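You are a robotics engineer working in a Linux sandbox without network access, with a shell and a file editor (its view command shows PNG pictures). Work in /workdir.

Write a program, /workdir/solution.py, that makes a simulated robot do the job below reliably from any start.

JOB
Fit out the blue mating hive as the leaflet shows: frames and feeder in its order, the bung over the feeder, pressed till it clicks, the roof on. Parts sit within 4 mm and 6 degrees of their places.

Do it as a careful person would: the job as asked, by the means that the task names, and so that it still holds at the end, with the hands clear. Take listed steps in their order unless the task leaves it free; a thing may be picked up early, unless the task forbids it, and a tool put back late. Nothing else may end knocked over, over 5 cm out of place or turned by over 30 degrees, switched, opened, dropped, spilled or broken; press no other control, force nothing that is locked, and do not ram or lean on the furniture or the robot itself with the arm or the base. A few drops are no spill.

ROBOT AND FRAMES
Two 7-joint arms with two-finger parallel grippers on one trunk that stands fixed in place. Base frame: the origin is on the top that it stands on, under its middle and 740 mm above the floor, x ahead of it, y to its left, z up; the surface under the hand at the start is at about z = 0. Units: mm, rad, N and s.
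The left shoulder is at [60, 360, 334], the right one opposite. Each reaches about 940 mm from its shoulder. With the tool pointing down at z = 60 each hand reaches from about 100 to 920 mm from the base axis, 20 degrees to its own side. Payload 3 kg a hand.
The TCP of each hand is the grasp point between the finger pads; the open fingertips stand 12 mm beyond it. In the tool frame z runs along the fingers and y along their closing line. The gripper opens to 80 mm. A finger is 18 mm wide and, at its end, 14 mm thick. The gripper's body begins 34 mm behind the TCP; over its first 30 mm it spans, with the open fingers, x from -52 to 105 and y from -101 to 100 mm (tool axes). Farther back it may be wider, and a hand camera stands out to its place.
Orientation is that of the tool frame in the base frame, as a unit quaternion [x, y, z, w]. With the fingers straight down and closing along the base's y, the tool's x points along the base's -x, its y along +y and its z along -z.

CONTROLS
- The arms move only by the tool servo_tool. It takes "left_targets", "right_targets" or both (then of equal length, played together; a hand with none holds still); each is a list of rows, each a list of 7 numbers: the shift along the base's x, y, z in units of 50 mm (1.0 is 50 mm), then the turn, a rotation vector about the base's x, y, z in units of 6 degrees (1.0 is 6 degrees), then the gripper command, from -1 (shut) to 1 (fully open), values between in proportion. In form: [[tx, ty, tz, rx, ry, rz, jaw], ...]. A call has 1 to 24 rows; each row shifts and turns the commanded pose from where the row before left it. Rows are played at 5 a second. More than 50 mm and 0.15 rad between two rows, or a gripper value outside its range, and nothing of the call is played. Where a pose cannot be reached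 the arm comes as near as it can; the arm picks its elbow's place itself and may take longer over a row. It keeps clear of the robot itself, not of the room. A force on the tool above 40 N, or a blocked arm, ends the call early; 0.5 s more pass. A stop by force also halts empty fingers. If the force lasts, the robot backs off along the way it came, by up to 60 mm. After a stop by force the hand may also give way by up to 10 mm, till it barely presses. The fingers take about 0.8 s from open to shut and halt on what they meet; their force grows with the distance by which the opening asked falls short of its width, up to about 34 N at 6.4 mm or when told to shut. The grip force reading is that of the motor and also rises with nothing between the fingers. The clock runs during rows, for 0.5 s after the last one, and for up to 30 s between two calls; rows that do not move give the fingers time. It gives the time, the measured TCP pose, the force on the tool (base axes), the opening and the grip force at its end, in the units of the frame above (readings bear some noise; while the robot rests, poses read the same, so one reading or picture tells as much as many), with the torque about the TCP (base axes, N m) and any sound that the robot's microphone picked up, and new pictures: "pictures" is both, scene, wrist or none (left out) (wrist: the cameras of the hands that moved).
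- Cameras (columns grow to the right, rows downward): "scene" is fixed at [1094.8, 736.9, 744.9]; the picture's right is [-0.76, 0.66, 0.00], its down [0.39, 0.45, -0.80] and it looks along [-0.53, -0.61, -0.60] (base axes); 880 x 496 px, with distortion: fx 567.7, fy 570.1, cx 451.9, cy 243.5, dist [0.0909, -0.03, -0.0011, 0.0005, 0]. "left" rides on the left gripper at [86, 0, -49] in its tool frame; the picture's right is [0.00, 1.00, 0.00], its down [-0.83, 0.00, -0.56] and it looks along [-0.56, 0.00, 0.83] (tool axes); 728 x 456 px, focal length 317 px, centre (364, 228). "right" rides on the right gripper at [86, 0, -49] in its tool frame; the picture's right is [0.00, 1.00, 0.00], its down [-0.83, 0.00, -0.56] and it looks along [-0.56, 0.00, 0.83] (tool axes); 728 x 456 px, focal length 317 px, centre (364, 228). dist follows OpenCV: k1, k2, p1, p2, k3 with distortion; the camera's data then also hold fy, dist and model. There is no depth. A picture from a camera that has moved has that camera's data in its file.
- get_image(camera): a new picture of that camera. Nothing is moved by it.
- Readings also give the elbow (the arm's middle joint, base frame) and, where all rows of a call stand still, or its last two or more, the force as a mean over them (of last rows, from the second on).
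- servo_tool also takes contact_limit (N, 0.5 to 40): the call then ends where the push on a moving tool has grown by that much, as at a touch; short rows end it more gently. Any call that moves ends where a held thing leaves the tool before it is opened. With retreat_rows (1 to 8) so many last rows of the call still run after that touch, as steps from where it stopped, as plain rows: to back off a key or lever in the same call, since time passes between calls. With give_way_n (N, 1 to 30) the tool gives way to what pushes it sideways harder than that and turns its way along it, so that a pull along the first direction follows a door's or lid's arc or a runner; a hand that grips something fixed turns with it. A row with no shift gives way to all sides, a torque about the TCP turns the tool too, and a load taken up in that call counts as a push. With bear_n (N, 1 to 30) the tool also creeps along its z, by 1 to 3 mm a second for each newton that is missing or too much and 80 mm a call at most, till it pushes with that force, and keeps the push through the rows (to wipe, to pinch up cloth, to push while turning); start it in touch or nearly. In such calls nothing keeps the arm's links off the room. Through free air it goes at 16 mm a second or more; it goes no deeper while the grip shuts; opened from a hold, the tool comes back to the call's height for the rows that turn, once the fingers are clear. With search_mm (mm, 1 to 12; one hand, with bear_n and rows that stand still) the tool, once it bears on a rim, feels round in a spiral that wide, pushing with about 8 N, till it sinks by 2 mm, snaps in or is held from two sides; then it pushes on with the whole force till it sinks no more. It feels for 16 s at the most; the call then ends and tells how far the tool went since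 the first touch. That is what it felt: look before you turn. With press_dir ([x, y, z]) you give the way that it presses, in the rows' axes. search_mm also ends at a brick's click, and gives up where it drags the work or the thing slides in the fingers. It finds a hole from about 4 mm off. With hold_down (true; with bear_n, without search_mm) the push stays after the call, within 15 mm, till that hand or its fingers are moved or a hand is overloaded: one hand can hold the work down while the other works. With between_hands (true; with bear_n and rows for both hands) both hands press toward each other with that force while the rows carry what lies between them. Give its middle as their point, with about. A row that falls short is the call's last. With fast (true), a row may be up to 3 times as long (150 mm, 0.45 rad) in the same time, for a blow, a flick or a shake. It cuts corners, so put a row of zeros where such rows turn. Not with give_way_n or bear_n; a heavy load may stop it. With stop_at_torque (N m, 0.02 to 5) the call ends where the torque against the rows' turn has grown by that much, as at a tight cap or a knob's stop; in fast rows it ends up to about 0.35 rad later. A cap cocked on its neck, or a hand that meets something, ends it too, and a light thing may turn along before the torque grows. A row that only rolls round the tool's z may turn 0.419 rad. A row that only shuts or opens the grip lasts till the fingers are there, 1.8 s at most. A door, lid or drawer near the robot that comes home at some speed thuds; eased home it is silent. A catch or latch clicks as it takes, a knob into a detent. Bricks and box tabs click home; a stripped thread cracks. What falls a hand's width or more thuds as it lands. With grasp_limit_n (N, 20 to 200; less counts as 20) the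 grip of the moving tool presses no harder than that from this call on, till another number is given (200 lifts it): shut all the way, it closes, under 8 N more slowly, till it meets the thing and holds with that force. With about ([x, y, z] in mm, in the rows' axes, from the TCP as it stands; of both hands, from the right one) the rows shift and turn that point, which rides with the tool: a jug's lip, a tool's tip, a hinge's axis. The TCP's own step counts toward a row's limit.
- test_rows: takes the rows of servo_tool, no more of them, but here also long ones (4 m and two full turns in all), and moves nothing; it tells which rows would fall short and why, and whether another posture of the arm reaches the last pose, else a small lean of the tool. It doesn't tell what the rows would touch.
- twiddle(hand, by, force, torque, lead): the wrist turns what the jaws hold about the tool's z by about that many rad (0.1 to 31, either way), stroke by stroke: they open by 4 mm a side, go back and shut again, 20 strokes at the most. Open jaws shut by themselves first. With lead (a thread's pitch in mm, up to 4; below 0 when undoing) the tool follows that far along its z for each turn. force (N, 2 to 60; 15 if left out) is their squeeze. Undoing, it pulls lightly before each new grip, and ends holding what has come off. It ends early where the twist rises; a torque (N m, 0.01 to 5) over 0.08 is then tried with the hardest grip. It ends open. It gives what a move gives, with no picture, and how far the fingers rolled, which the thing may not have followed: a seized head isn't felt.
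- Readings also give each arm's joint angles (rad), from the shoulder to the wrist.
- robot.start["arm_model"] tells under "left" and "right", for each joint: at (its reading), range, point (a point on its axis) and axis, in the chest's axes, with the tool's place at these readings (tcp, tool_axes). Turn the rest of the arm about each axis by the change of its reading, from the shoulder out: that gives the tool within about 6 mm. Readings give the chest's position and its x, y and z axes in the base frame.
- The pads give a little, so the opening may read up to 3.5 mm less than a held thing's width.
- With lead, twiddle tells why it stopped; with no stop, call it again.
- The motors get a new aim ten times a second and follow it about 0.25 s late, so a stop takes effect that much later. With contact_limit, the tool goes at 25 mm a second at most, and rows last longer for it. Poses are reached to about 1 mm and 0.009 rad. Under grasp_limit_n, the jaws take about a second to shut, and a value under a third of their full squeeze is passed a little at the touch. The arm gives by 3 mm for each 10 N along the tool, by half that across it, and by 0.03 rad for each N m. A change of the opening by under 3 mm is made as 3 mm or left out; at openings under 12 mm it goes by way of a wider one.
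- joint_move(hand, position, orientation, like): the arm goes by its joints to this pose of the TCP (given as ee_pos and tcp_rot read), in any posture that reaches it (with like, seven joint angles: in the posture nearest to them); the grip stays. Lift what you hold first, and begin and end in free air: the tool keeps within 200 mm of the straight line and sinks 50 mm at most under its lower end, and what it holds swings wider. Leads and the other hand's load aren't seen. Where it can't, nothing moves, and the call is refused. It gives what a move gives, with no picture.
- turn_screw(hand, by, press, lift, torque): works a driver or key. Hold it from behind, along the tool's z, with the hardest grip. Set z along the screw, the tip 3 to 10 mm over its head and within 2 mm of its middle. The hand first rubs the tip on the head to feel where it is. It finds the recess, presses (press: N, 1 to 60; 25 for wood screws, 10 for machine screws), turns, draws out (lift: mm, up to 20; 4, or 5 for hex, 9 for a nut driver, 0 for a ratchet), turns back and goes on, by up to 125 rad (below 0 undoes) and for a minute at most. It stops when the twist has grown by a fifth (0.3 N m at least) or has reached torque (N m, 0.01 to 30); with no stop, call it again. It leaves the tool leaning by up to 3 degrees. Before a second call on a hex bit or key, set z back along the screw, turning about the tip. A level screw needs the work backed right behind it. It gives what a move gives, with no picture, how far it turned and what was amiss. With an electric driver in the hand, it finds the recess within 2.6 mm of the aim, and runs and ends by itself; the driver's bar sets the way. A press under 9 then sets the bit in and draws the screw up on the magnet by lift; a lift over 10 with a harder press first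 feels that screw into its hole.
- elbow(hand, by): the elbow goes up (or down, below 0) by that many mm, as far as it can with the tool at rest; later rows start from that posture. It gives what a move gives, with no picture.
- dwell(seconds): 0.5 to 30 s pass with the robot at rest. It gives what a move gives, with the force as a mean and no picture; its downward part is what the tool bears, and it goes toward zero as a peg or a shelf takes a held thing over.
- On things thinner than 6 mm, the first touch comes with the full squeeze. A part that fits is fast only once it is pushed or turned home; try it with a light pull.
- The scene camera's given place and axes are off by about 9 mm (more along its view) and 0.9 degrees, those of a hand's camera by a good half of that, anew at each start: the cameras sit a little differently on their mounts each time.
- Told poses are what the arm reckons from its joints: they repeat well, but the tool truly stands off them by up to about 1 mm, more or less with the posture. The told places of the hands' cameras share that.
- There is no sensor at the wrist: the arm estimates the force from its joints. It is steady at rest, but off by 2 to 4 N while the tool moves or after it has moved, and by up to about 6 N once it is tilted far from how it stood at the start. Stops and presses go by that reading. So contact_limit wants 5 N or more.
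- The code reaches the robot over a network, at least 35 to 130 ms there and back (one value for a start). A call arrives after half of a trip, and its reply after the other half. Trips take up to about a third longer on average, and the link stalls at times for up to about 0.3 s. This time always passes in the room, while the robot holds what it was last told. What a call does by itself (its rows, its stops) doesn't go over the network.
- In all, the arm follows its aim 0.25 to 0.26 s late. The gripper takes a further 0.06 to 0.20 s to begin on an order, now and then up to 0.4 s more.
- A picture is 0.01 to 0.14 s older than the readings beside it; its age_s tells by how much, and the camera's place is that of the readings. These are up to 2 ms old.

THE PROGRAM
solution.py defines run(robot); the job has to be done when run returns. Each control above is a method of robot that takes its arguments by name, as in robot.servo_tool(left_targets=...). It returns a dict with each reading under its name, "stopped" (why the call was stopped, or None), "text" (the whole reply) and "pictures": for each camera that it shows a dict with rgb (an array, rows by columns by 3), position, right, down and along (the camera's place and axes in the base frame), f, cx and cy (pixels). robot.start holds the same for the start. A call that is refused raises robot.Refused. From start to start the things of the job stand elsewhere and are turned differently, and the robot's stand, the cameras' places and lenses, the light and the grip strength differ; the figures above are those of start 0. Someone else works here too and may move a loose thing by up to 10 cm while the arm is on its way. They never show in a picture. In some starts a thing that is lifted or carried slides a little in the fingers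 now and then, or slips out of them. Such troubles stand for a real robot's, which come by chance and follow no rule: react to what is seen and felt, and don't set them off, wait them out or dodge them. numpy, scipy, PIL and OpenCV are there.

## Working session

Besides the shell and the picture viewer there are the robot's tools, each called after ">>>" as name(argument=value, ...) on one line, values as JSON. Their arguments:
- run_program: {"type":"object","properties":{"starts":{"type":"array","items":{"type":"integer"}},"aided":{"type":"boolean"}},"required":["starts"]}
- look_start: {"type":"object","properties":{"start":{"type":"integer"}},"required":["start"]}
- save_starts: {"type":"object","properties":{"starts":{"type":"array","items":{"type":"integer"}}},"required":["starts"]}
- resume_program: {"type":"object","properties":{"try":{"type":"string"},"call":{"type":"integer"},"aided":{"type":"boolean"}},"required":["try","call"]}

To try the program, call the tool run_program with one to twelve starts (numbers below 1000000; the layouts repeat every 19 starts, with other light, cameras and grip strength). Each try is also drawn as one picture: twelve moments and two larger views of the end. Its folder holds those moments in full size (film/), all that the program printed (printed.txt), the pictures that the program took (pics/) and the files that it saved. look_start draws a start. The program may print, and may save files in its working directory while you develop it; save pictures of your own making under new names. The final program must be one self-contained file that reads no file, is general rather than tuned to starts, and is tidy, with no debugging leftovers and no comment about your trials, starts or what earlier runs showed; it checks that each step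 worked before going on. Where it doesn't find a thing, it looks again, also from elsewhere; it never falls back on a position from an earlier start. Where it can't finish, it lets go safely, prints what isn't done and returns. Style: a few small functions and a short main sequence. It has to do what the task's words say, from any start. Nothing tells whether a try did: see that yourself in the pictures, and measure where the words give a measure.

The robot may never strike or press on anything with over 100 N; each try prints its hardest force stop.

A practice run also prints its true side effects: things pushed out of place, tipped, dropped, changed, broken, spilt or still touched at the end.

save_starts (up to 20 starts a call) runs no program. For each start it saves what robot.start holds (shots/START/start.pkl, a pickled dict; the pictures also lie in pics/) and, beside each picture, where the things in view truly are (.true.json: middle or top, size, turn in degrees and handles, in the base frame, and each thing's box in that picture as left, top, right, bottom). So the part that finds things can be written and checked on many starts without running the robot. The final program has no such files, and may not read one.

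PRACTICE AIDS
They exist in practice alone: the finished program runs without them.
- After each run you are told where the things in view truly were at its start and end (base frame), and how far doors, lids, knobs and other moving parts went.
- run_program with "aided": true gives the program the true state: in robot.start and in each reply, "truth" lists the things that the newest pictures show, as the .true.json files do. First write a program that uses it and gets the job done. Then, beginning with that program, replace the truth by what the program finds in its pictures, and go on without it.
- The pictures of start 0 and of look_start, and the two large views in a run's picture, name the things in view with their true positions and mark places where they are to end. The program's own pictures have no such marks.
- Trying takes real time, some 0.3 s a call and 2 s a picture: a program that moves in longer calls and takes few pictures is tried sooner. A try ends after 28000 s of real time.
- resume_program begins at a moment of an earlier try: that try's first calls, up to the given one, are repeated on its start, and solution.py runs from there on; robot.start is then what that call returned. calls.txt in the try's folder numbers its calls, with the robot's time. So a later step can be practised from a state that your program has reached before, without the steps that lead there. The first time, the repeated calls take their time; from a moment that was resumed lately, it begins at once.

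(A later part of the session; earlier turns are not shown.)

```bash
cd /workdir; ls runs/003_start0 runs/003_start0/pics | head -90 | tr '\n' ' '; cut -c1-150 runs/003_start0/printed.txt | head -24; head -5 runs/003_start0/calls.txt | cut -c1-200
cat > dev/sheet.py <<'E'
import sys,cv2,glob,numpy as np
# usage: sheet.py out cols scale files...
out,cols,sc=sys.argv[1],int(sys.argv[2]),float(sys.argv[3])
ims=[]
for f in sys.argv[4:]:
    im=cv2.imread(f); im=cv2.resize(im,(int(728*sc),int(456*sc)),interpolation=cv2.INTER_AREA if sc<1 else cv2.INTER_CUBIC)
    cv2.putText(im,f.split('/')[-1][:-4],(4,14),0,0.5,(255,255,0),1); ims.append(im)
while len(ims)%cols: ims.append(np.zeros_like(ims[0]))
cv2.imwrite(out,np.vstack([np.hstack(ims[i:i+cols]) for i in range(0,len(ims),cols)]))
E
F=($(ls runs/003_start0/pics/*.png | grep -v 000_)); echo ${#F[@]}
python3 dev/sheet.py v/a.png 2 1 ${F[@]:0:8}; python3 dev/sheet.py v/b.png 2 1 ${F[@]:8:8};  python3 dev/sheet.py v/c.png 2 1 ${F[@]:16:8}; python3 dev/sheet.py v/d.png 2 1 ${F[@]:24:8}
```

```text
runs/003_start0: calls.txt film film.png pics printed.txt solution.py  runs/003_start0/pics: 000_left.json 000_left.png 000_right.json 000_right.png 000_scene.json 000_scene.png 003_right.json 003_right.png 006_right.json 006_right.png 008_right.json 008_right.png 011_right.json 011_right.png 015_right.json 015_right.png 018_right.json 018_right.png 020_right.json 020_right.png 025_right.json 025_right.png 027_right.json 027_right.png 030_right.json 030_right.png 032_right.json 032_right.png 035_right.json 035_right.png 037_right.json 037_right.png 042_right.json 042_right.png 045_right.json 045_right.png 047_right.json 047_right.png 050_right.json 050_right.png 052_right.json 052_right.png 057_right.json 057_right.png 059_right.json 059_right.png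 062_right.json 062_right.png 068_right.json 068_right.png 070_right.json 070_right.png 074_left.json 074_left.png 076_left.json 076_left.png 079_left.json 079_left.png 081_left.json 081_left.png 084_left.json 084_left.png 086_left.json 086_left.png 089_left.json 089_left.png left go [400. 520. 400.] 0.0 0.0 err [-0.4  0.   0.5] 0.26 f [0.7 1.2 0.3] w 79.9 q [-0.23 -0.59 -0.17  2.45 -0.1   1.27 -0.35] t 1.6
right go [452.3  -4.  311.3] 0 34 err [-0.   0.1 -0.3] 0.33 f [-0.7 -0.5  0.5] w 79.9 q [0.52 0.26 0.09 1.76 0.31 1.61 0.55] t 3.6
right go [362.7  -4.  310.2] 0 10 err [ 0.3 -0.5  0.1] 0.39 f [0.3 2.  1.7] w 79.9 q [ 0.63 -0.15  0.19  2.28  0.17  1.14  0.74] t 5.5
right go [410.  -32.8 313.5] 90 15 err [-0.7  0.2 -0.2] 0.26 f [0.8 1.5 3.3] w 79.9 q [ 0.65 -0.08  0.17  2.18 -0.18  1.23 -0.68] t 9.2
right go [457.3  -4.  310.2] 180 10 err [0.6 0.1 0.3] 0.16 f [ 0.  -0.6  1. ] w 79.9 q [ 0.67 -0.08  0.09  2.25 -0.16  0.84 -2.28] t 12.8
right go [457.9  -3.9 310.5] 180 10 err [0. 0. 0.] 0.26 f [ 0.  -0.6  0.8] w 79.9 q [ 0.67 -0.08  0.09  2.25 -0.16  0.84 -2.28] t 13.7
right go [593.6  20.  250. ] 180 -20 err [-0.5  0.  -0.2] 0.23 f [ 0.5 -0.4  0.5] w 79.9 q [ 0.56  0.59  0.01  1.39  0.18  1.46 -2.63] t 15.2
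right go [593.6  20.  165.1] 180 -20 err [-0.4 -0.2  0.1] 0.36 f [ 1.  -0.6  0.2] w 79.9 q [ 0.55  0.68  0.03  1.47  0.18  1.29 -2.65] t 16.6
right go [536.7  60.  124.2] 180 -20 err [ 0.8 -0.2  0.2] 0.49 f [ 1.3 -1.9  0.6] w 79.9 q [ 0.64  0.66  0.04  1.61  0.2   1.14 -2.59] t 18.0
right go [536.7 -30.  124.2] 180 -20 err [-0.5 -0.1  0.1] 0.36 f [0.9 0.8 1. ] w 79.9 q [ 0.54  0.53  0.02  1.85  0.2   1.08 -2.7 ] t 19.5
right go [536.2 -30.1 250. ] 180 -20 err [0.4 0.1 0.2] 0.18 f [-0.2  0.6 -0.7] w 79.9 q [ 0.55  0.35 -0.    1.78  0.18  1.32 -2.67] t 20.8
right go [614.3 -42.  250. ] 180 10 err [-0.6  0.   0.2] 0.27 f [ 0.6 -0.2  1.8] w 79.9 q [ 0.6   0.29 -0.07  1.95 -0.1   0.76 -2.53] t 22.1
right go [614.3 -42.  157.3] 180 10 err [ 0.5  0.1 -0.1] 0.16 f [ 0.7 -1.2  1. ] w 79.9 q [ 0.62  0.44 -0.09  1.99 -0.1   0.56 -2.52] t 23.7
right go [600.  -80.  152.7] 90 0 err [0.2 0.6 0.9] 0.41 f [ 1.6 -0.8  1.7] w 79.9 q [ 0.78  0.43 -0.31  1.99  0.19  0.75 -1.22] t 27.4
right go [609.7 -42.  157.7] 0 20 err [-0.3  0.4 -0.6] 0.46 f [-0.3 -1.4  0.1] w 79.9 q [ 0.88  0.71 -0.51  1.53  0.48  1.34  0.22] t 31.1
right go [626.2 115.  111.7] 0 10 err [-0.1 -0.6  0.2] 0.5 f [ 2.2 -0.7  2.9] w 79.9 q [ 0.92  1.   -0.41  1.13  0.48  1.23  0.47] t 33.1
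right go [620.  105.2 111.4] 90 0 err [-0.6  0.6  0.7] 0.36 f [1.9 0.6 1.5] w 79.9 q [ 0.88  0.83 -0.24  1.42  0.21  0.92 -0.99] t 36.8
right go [629.8 115.  111.4] 180 0 err [ 0.4 -0.1 -1.2] 0.28 f [ 2.7 -2.2 -1. ] w 79.9 q [ 0.65  0.87  0.06  1.32 -0.05  0.95 -2.42] t 40.3
right go [630.2 114.9 250. ] 180 0 err [ 0.   0.1 -0.2] 0.16 f [ 0.3 -0.1  0.1] w 79.9 q [ 0.66  0.7   0.05  1.25 -0.03  1.19 -2.43] t 41.9
right go [ 621.1 -197.   250. ] 180 0 err [-0.1 -0.3  0.4] 0.38 f [1.  0.5 0.1] w 79.9 q [ 0.3   0.2  -0.02  2.04  0.01  0.91 -2.87] t 43.9
right go [ 621.1 -197.   148. ] 180 0 err [ 0.5 -0.4  0.5] 0.43 f [1.8 0.3 1.8] w 79.9 q [ 0.35  0.36 -0.07  2.09  0.03  0.7  -2.88] t 45.5
right go [ 600.  -218.1  148. ] 90 0 err [-0.7  0.9  0.1] 0.44 f [0.  0.  0.4] w 79.9 q [ 0.57  0.32 -0.31  2.19  0.16  0.66 -1.41] t 49.0
right go [ 598. -197.  150.] 0 10 err [ 1.   0.9 -0.6] 0.27 f [0.8 0.4 1.5] w 79.9 q [ 0.78  0.43 -0.52  2.02  0.32  0.94  0.06] t 52.6
right go [ 488.  -188.9  140.9] 90 10 err [-0.1 -0.4  0.3] 0.22 f [ 1.3 -0.3  0.6] w 79.9 q [ 0.83  0.12 -0.41  2.48 -0.18  0.62 -1.  ] t 56.1
1 1.6 s servo_tool
2 3.6 s servo_tool
3 3.6 s get_image
4 5.5 s servo_tool
5 5.5 s get_image
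30
```

View /workdir/v/a.png

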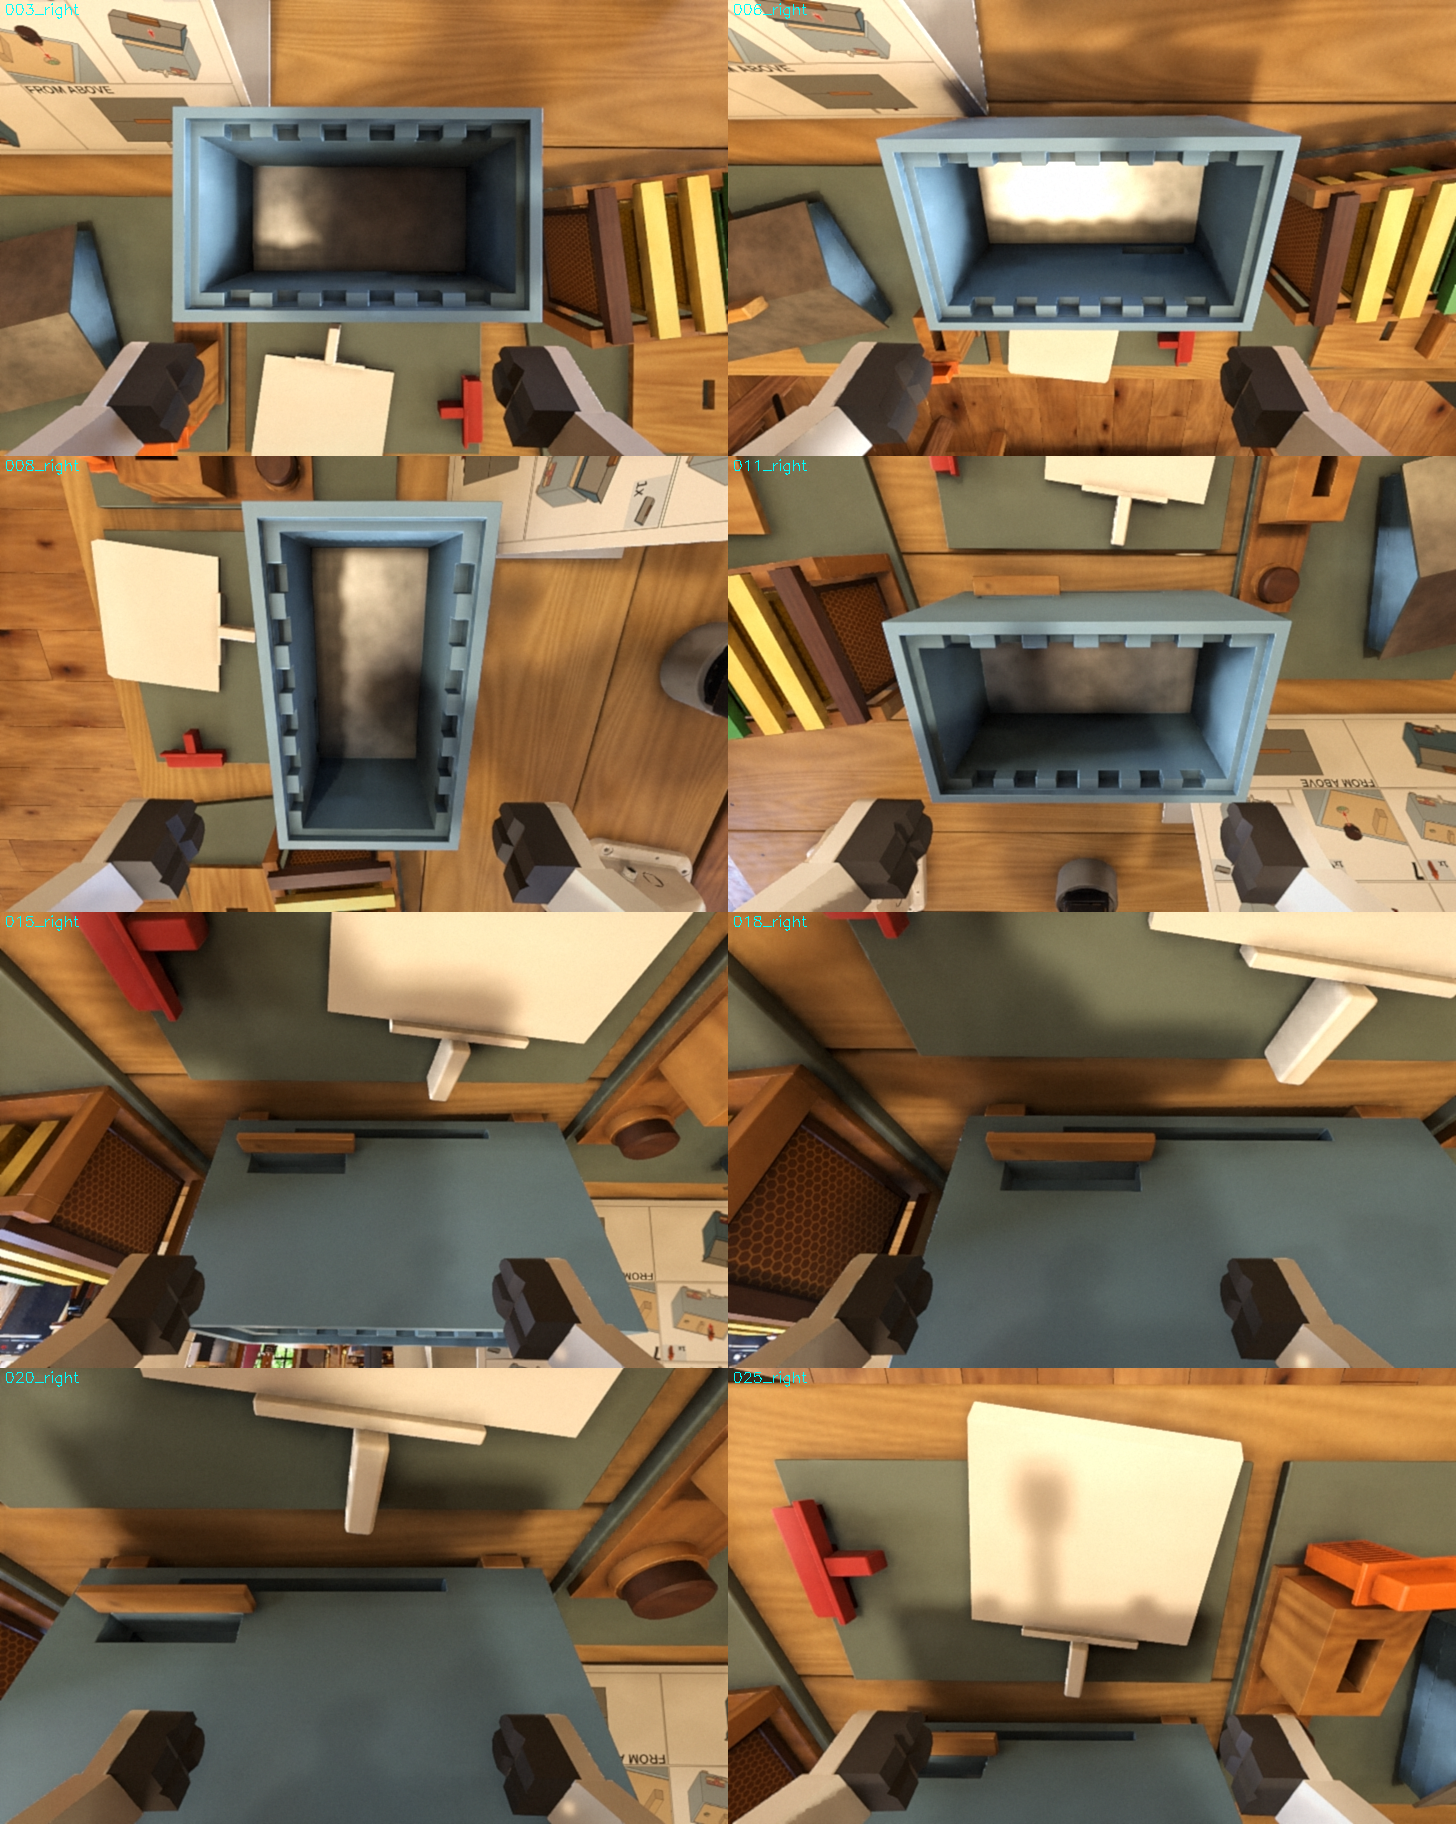

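View /workdir/v/b.png

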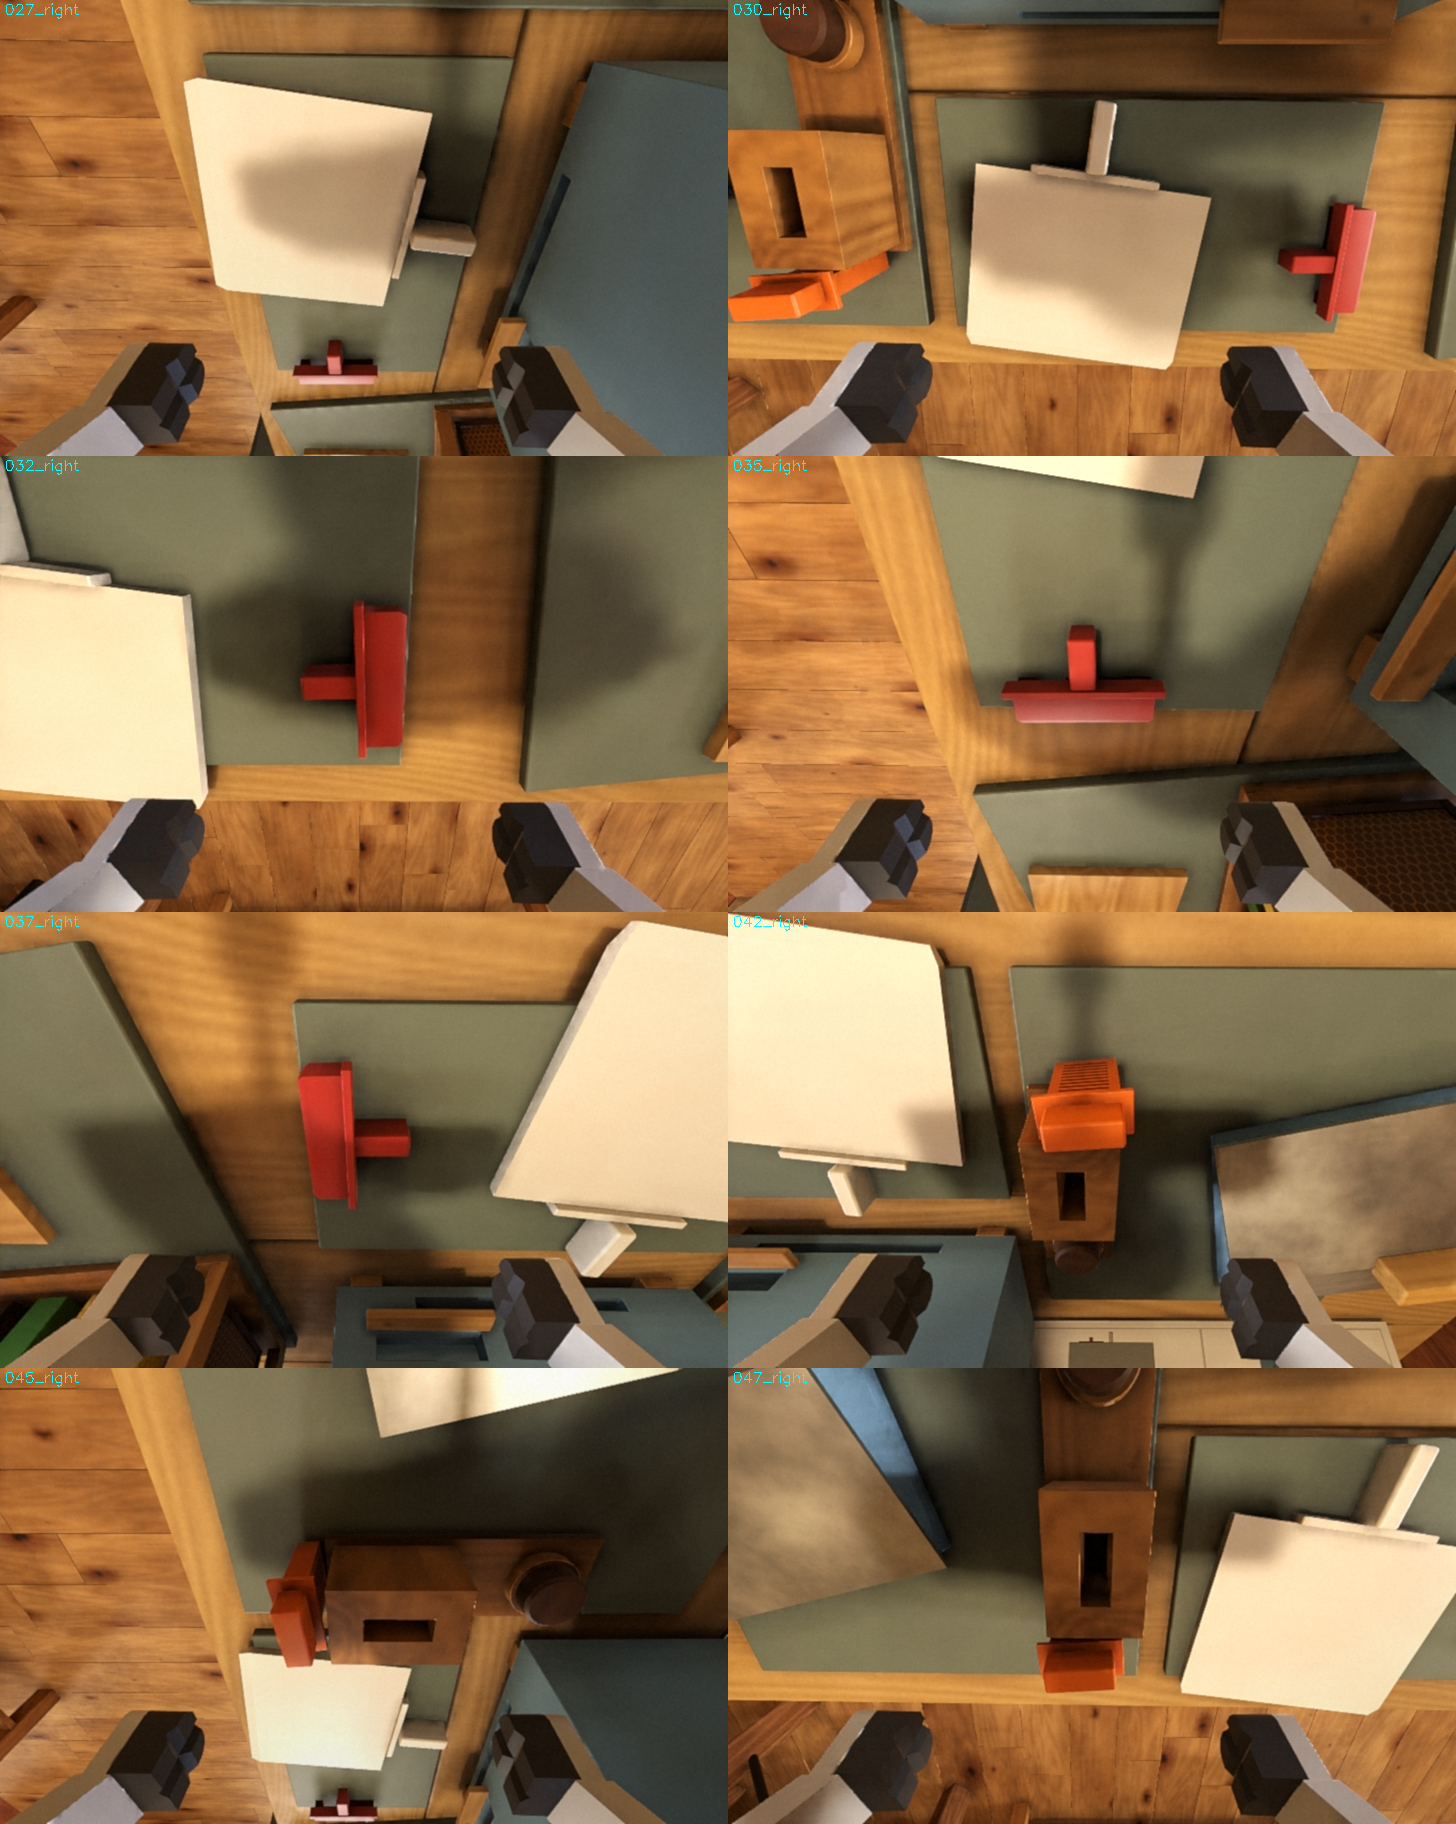

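View /workdir/v/c.png

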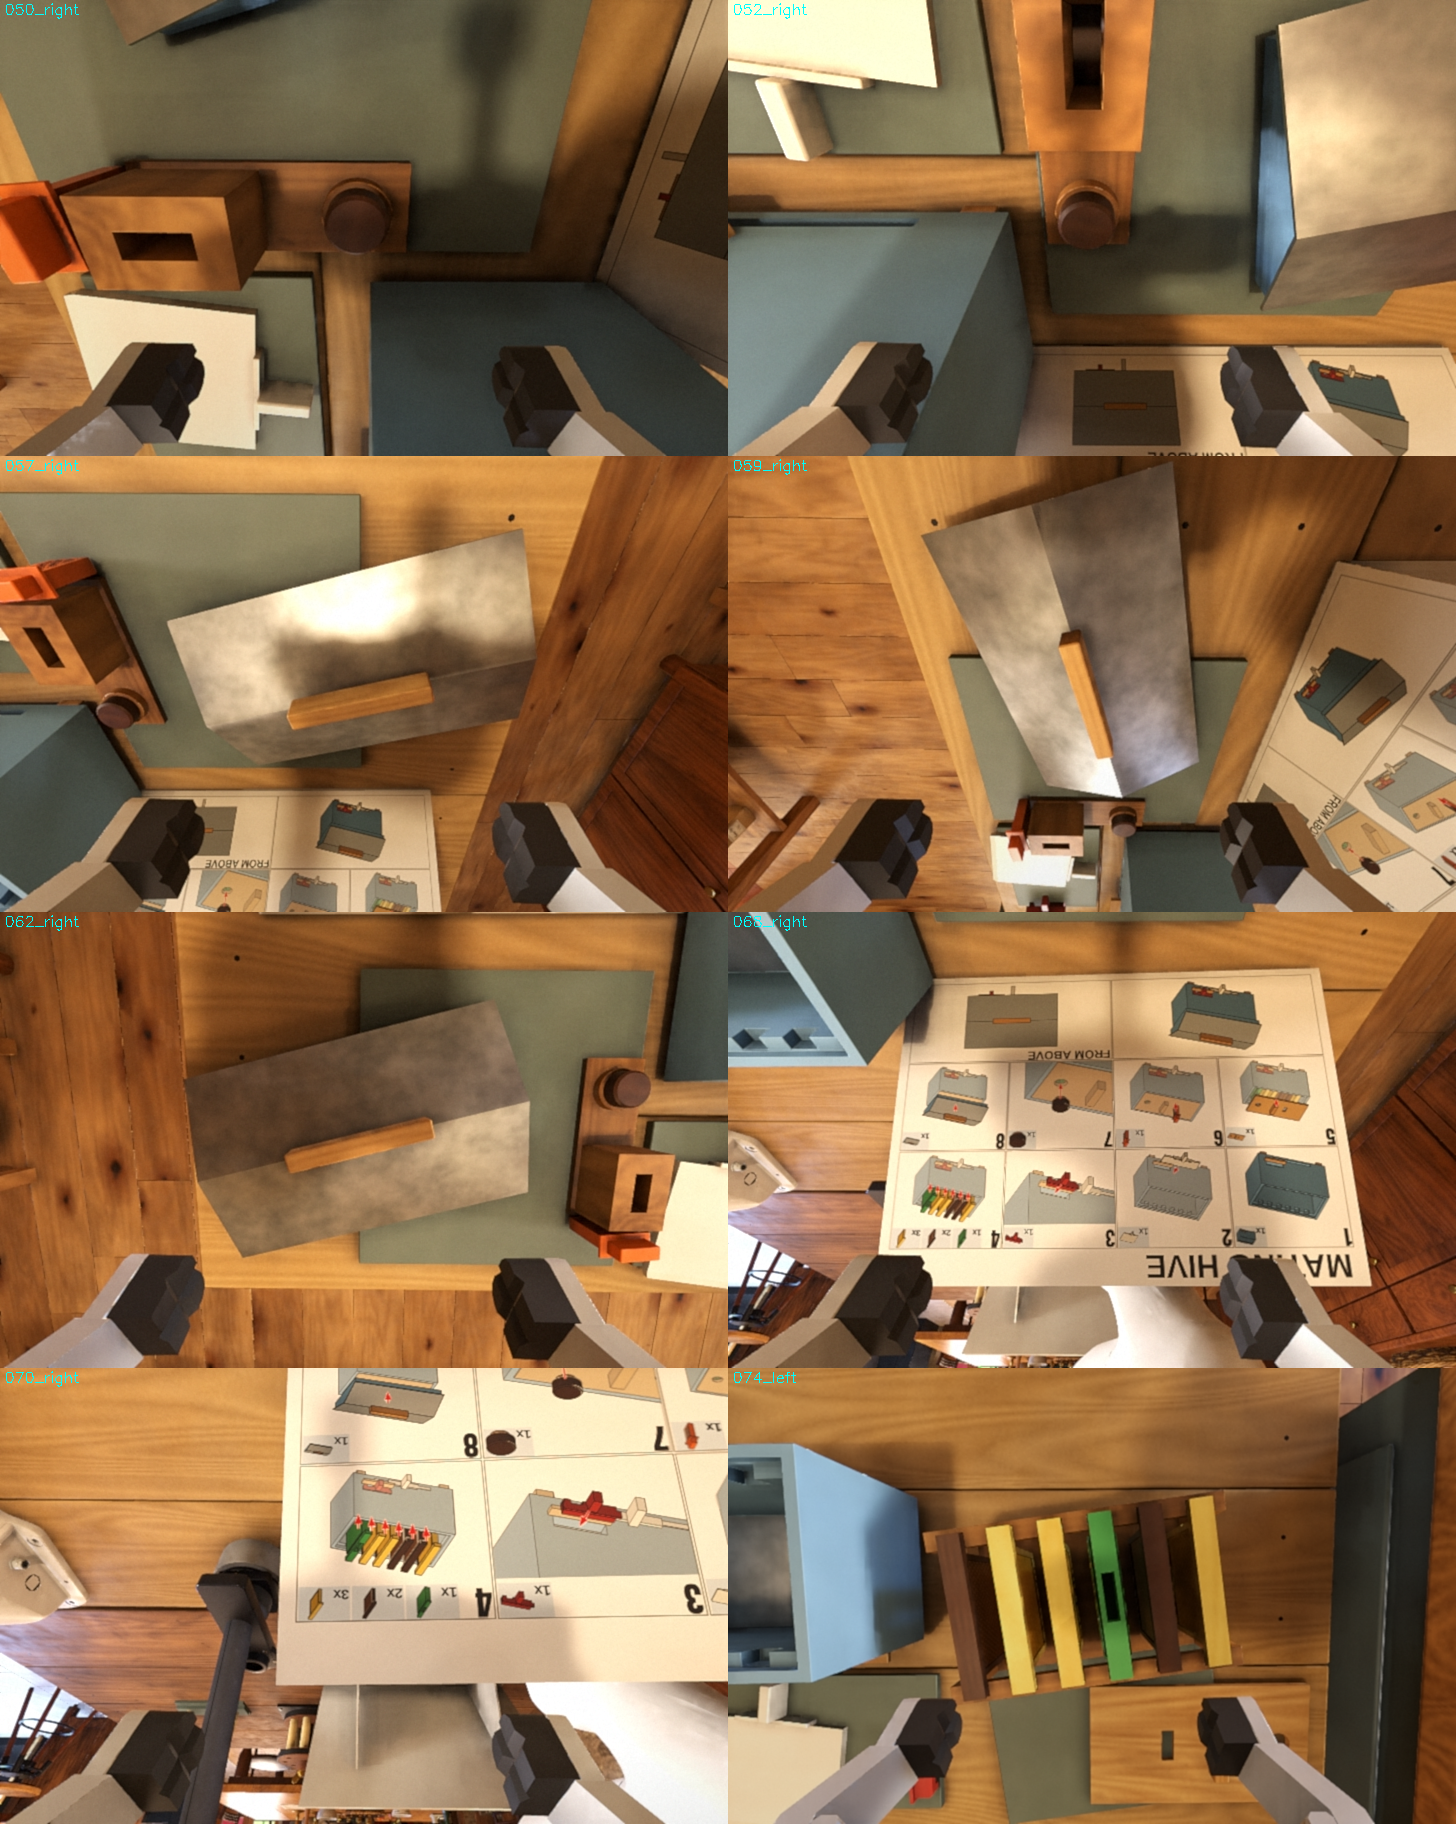

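View /workdir/v/d.png

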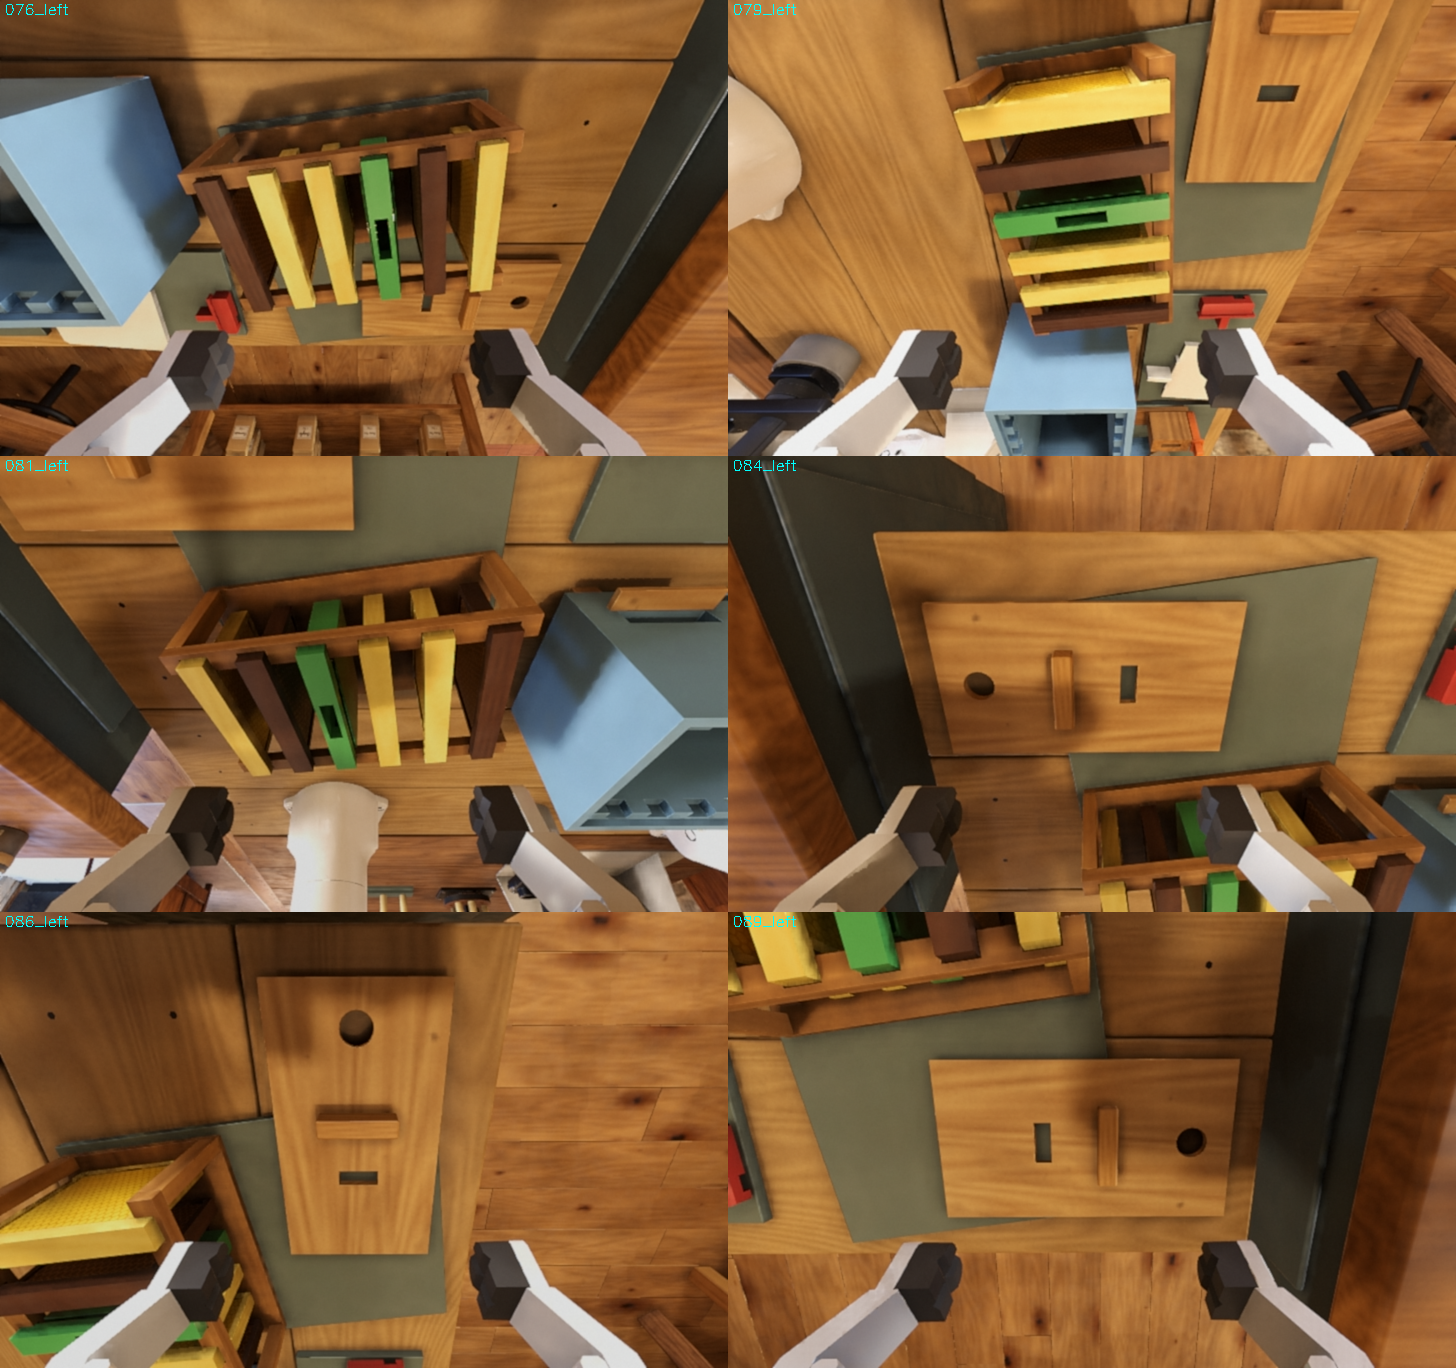

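```bash
cd /workdir; cat > dev/calib_sift.py <<'E'
import sys,glob,json,cv2,numpy as np,pickle
from scipy.spatial.transform import Rotation as Rot
from scipy.optimize import least_squares
def load(run,hand):
    V=[]
    for f in sorted(glob.glob(f'{run}/pics/*_{hand}.png')):
        if '/000_' in f: continue
        j=json.load(open(f[:-4]+'.json'))
        R=np.array([j['right'],j['down'],j['along']]).T; u,s,vt=np.linalg.svd(R); R=u@vt
        V.append(dict(name=f.split('/')[-1][:3],im=cv2.imread(f),R=R,p=np.array(j['position'])))
    return V
def cam(v,x): return v['R']@Rot.from_rotvec(x[3:6]).as_matrix(), v['p']+v['R']@x[:3]
def rays(v,x,uv):
    R,p=cam(v,x); f=317+x[6]
    d=np.c_[(uv[:,0]-364-x[7])/f,(uv[:,1]-228-x[8])/f,np.ones(len(uv))]
    r2=(d[:,:2]**2).sum(1,keepdims=True); d[:,:2]*=1+x[9]*r2
    d=d@R.T
    return p,d/np.linalg.norm(d,axis=1,keepdims=True)
def res1(a,b,ua,ub,x):
    p,d=rays(a,x,ua); q,e=rays(b,x,ub); t=q-p; t=t/np.linalg.norm(t)
    n1=np.cross(t,d); n2=np.cross(t,e)
    return 317*(n1*e).sum(1)/np.sqrt((n1**2).sum(1)+(n2**2).sum(1))
if __name__=='__main__':
  run=sys.argv[1]; out={}
  for hand in ('right','left'):
    V=load(run,hand)
    if len(V)<2: continue
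    sift=cv2.SIFT_create(3000,contrastThreshold=0.01)
    m=np.full((456,728),255,np.uint8); m[320:,:240]=0; m[320:,460:]=0
    for v in V:
        k,v['d']=sift.detectAndCompute(cv2.cvtColor(v['im'],cv2.COLOR_BGR2GRAY),m); v['k']=np.array([a.pt for a in k])-0.25
    P=[]; bf=cv2.BFMatcher()
    for i,a in enumerate(V):
        for b in V[:i]:
            mm=[m1 for m1,m2 in bf.knnMatch(a['d'],b['d'],k=2) if m1.distance<0.7*m2.distance]
            if len(mm)<5 or np.linalg.norm(a['p']-b['p'])<30: continue
            ua=a['k'][[m.queryIdx for m in mm]]; ub=b['k'][[m.trainIdx for m in mm]]
            ok=abs(res1(a,b,ua,ub,np.zeros(10)))<15
            if ok.sum()>=5: P.append((a,b,ua[ok],ub[ok]))
    for free in (6,8.5,9,10):
        idx=list(range(6))+{6:[],8.5:[7,8],9:[6,7,8],10:[6,7,8,9]}[free]
        def full(y): x=np.zeros(10); x[idx]=y; return x
        f=lambda y:np.concatenate([res1(*p,full(y)) for p in P])
        s=least_squares(f,np.zeros(len(idx)),loss='cauchy',f_scale=2,x_scale='jac'); s=least_squares(f,s.x,loss='cauchy',f_scale=.5,x_scale='jac')
        x=full(s.x); print(hand,len(P),len(s.fun),'med',np.median(abs(s.fun)).round(3),x[:3].round(2),np.degrees(x[3:6]).round(3),x[6:].round(3))
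        if free==8.5: out[hand]=x
  pickle.dump(out,open(run+'/cal.pkl','wb'))
E
time python3 dev/calib_sift.py runs/003_start0
```

```text
right 96 1626 med 0.522 [ 4.65  2.5  13.15] [ 0.111 -0.223 -0.457] [0. 0. 0. 0.]
right 96 1626 med 0.523 [ 4.67  2.31 13.19] [ 0.184 -0.226 -0.449] [ 0.     0.017 -0.693  0.   ]
right 96 1626 med 0.555 [ 4.93  2.19 11.41] [-0.011 -0.268 -0.385] [2.457 0.054 0.42  0.   ]
right 96 1626 med 0.56 [ 4.91  2.15 11.41] [-0.039 -0.267 -0.383] [2.698e+00 3.800e-02 5.400e-01 1.000e-03]
left 20 585 med 0.224 [ 4.1  0.5 -7. ] [0.429 0.323 0.095] [0. 0. 0. 0.]
left 20 585 med 0.227 [ 3.81  0.39 -7.13] [0.458 0.265 0.099] [ 0.    -0.687 -0.384  0.   ]
left 20 585 med 0.227 [ 3.87  0.53 -7.58] [0.415 0.275 0.104] [ 0.514 -0.556  0.025  0.   ]
left 20 585 med 0.225 [ 3.89  0.58 -7.76] [0.425 0.28  0.108] [ 0.498 -0.502  0.01  -0.002]
real	0m18.054s
user	0m28.937s
sys	0m0.487s
```

```bash
cd /workdir; cat > dev/meas.py <<'E'
import sys; sys.path.insert(0,'/workdir/dev')
from calib_sift import *
class Set:
    def __init__(s,run):
        s.cal=pickle.load(open(run+'/cal.pkl','rb')); s.V={}
        for h in s.cal:
            for v in load(run,h): v['x']=s.cal[h]; s.V[int(v['name'])]=v
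    def proj(s,i,P):
        v=s.V[i]; R,p=cam(v,v['x']); c=(np.array(P,float)-p)@R
        return c[...,:2]/c[...,2:]*317+[364+v['x'][7],228+v['x'][8]]
    def ortho(s,i,o,ex,ey,xr,yr,sc,grid=10):
        o,ex,ey=map(np.array,(o,ex,ey))
        X,Y=np.meshgrid(np.arange(xr[0],xr[1],1/sc),np.arange(yr[1],yr[0],-1/sc))
        uv=s.proj(i,o+X[...,None]*ex+Y[...,None]*ey).astype(np.float32)
        im=cv2.remap(s.V[i]['im'],uv[...,0],uv[...,1],cv2.INTER_CUBIC)
        im=(255*(im/255.)**.7).astype(np.uint8); g=im.copy()
        for x in range(int(np.ceil(xr[0]/grid))*grid,int(xr[1]),grid):
            c=int(round((x-xr[0])*sc)); cv2.line(g,(c,0),(c,im.shape[0]),(0,255,255),1)
            if sc*grid>35 or x%(2*grid)==0: cv2.putText(im,str(x),(c+1,10),0,.35,(0,255,0),1); cv2.putText(g,str(x),(c+1,10),0,.35,(0,255,0),1)
        for y in range(int(np.ceil(yr[0]/grid))*grid,int(yr[1]),grid):
            c=int(round((yr[1]-y)*sc)); cv2.line(g,(0,c),(im.shape[1],c),(0,255,255),1); cv2.putText(im,str(y),(0,c-1),0,.35,(0,255,0),1); cv2.putText(g,str(y),(0,c-1),0,.35,(0,255,0),1)
        return cv2.addWeighted(im,.72,g,.28,0)
def stack(ims,horiz=False):
    if horiz: return stack([i.transpose(1,0,2) for i in ims]).transpose(1,0,2)
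    w=max(i.shape[1] for i in ims)
    return np.vstack([np.pad(i,((0,4),(0,w-i.shape[1]),(0,0))) for i in ims])
def ax(yaw): a=np.radians(yaw); return np.array([np.cos(a),np.sin(a),0]),np.array([-np.sin(a),np.cos(a),0]),np.array([0,0,1.])
E
cat > v/t.py <<'E'
import sys; sys.path.insert(0,'/workdir/dev')
from meas import *
S=Set('runs/003_start0')
ex,ey,ez=ax(90)
a=S.ortho(3,[410,-4,157],ex,ey,(-145,145),(-95,95),4.5)
b=S.ortho(15,[410+67,-4,0],ex,ez,(-145,145),(-5,70),4.5)
cv2.imwrite('v/a.png',stack([a,b]))
E
python3 v/t.py
```

```text
(no output)
```

View /workdir/v/a.png

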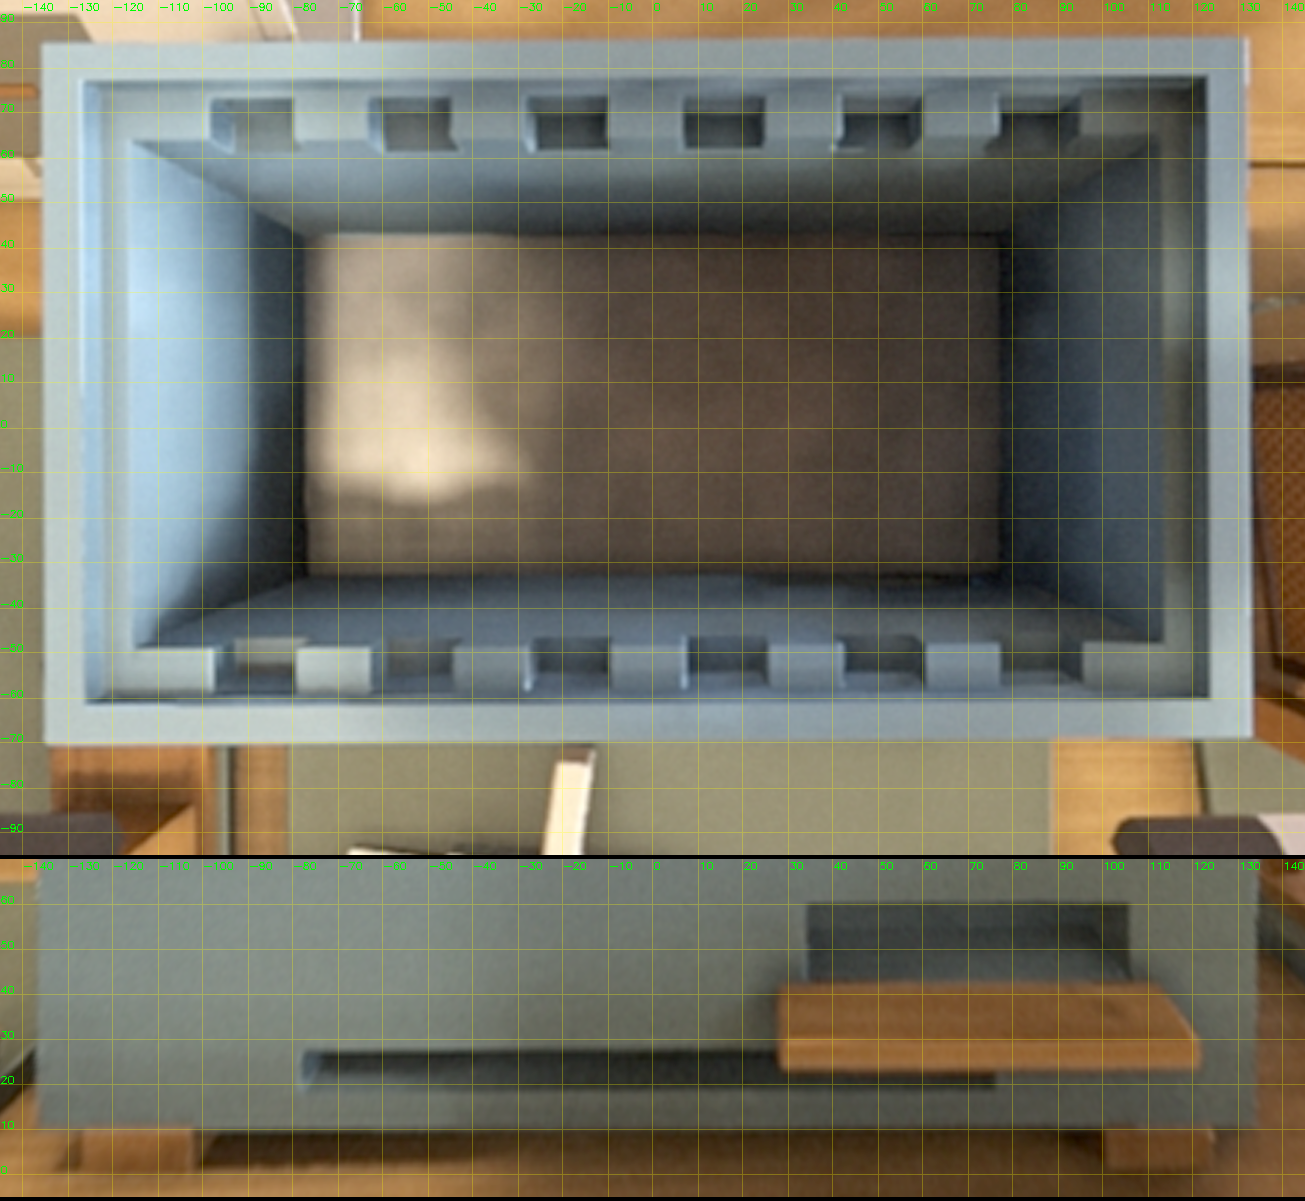

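```bash
cd /workdir; cat > v/t.py <<'E'
import sys; sys.path.insert(0,'/workdir/dev')
from meas import *
S=Set('runs/003_start0')
ex,ey,ez=ax(-97)
a=S.ortho(25,[612,-42,18],ex,ey,(-85,85),(-95,95),3.6)
a2=S.ortho(27,[612,-42,0],-ey,ez,(35,100),(0,45),7,5)
a3=S.ortho(37,np.array([612,-42,0])-5*ex,-ey,ez,(35,100),(0,45),7,5)
ex,ey,ez=ax(1)
b=S.ortho(32,[620,115,28],ex,ey,(-45,45),(-30,30),6,5)
b2=S.ortho(37,[620,115,28],ex,ey,(-45,45),(-30,30),6,5)
b3=S.ortho(35,np.array([620,115,0])+2*ey,ex,ez,(-45,45),(0,40),6,5)
cv2.imwrite('v/a.png',stack([stack([a,stack([a2,a3])],True),stack([b,b2],True),b3]))
E
python3 v/t.py
```

```text
(no output)
```

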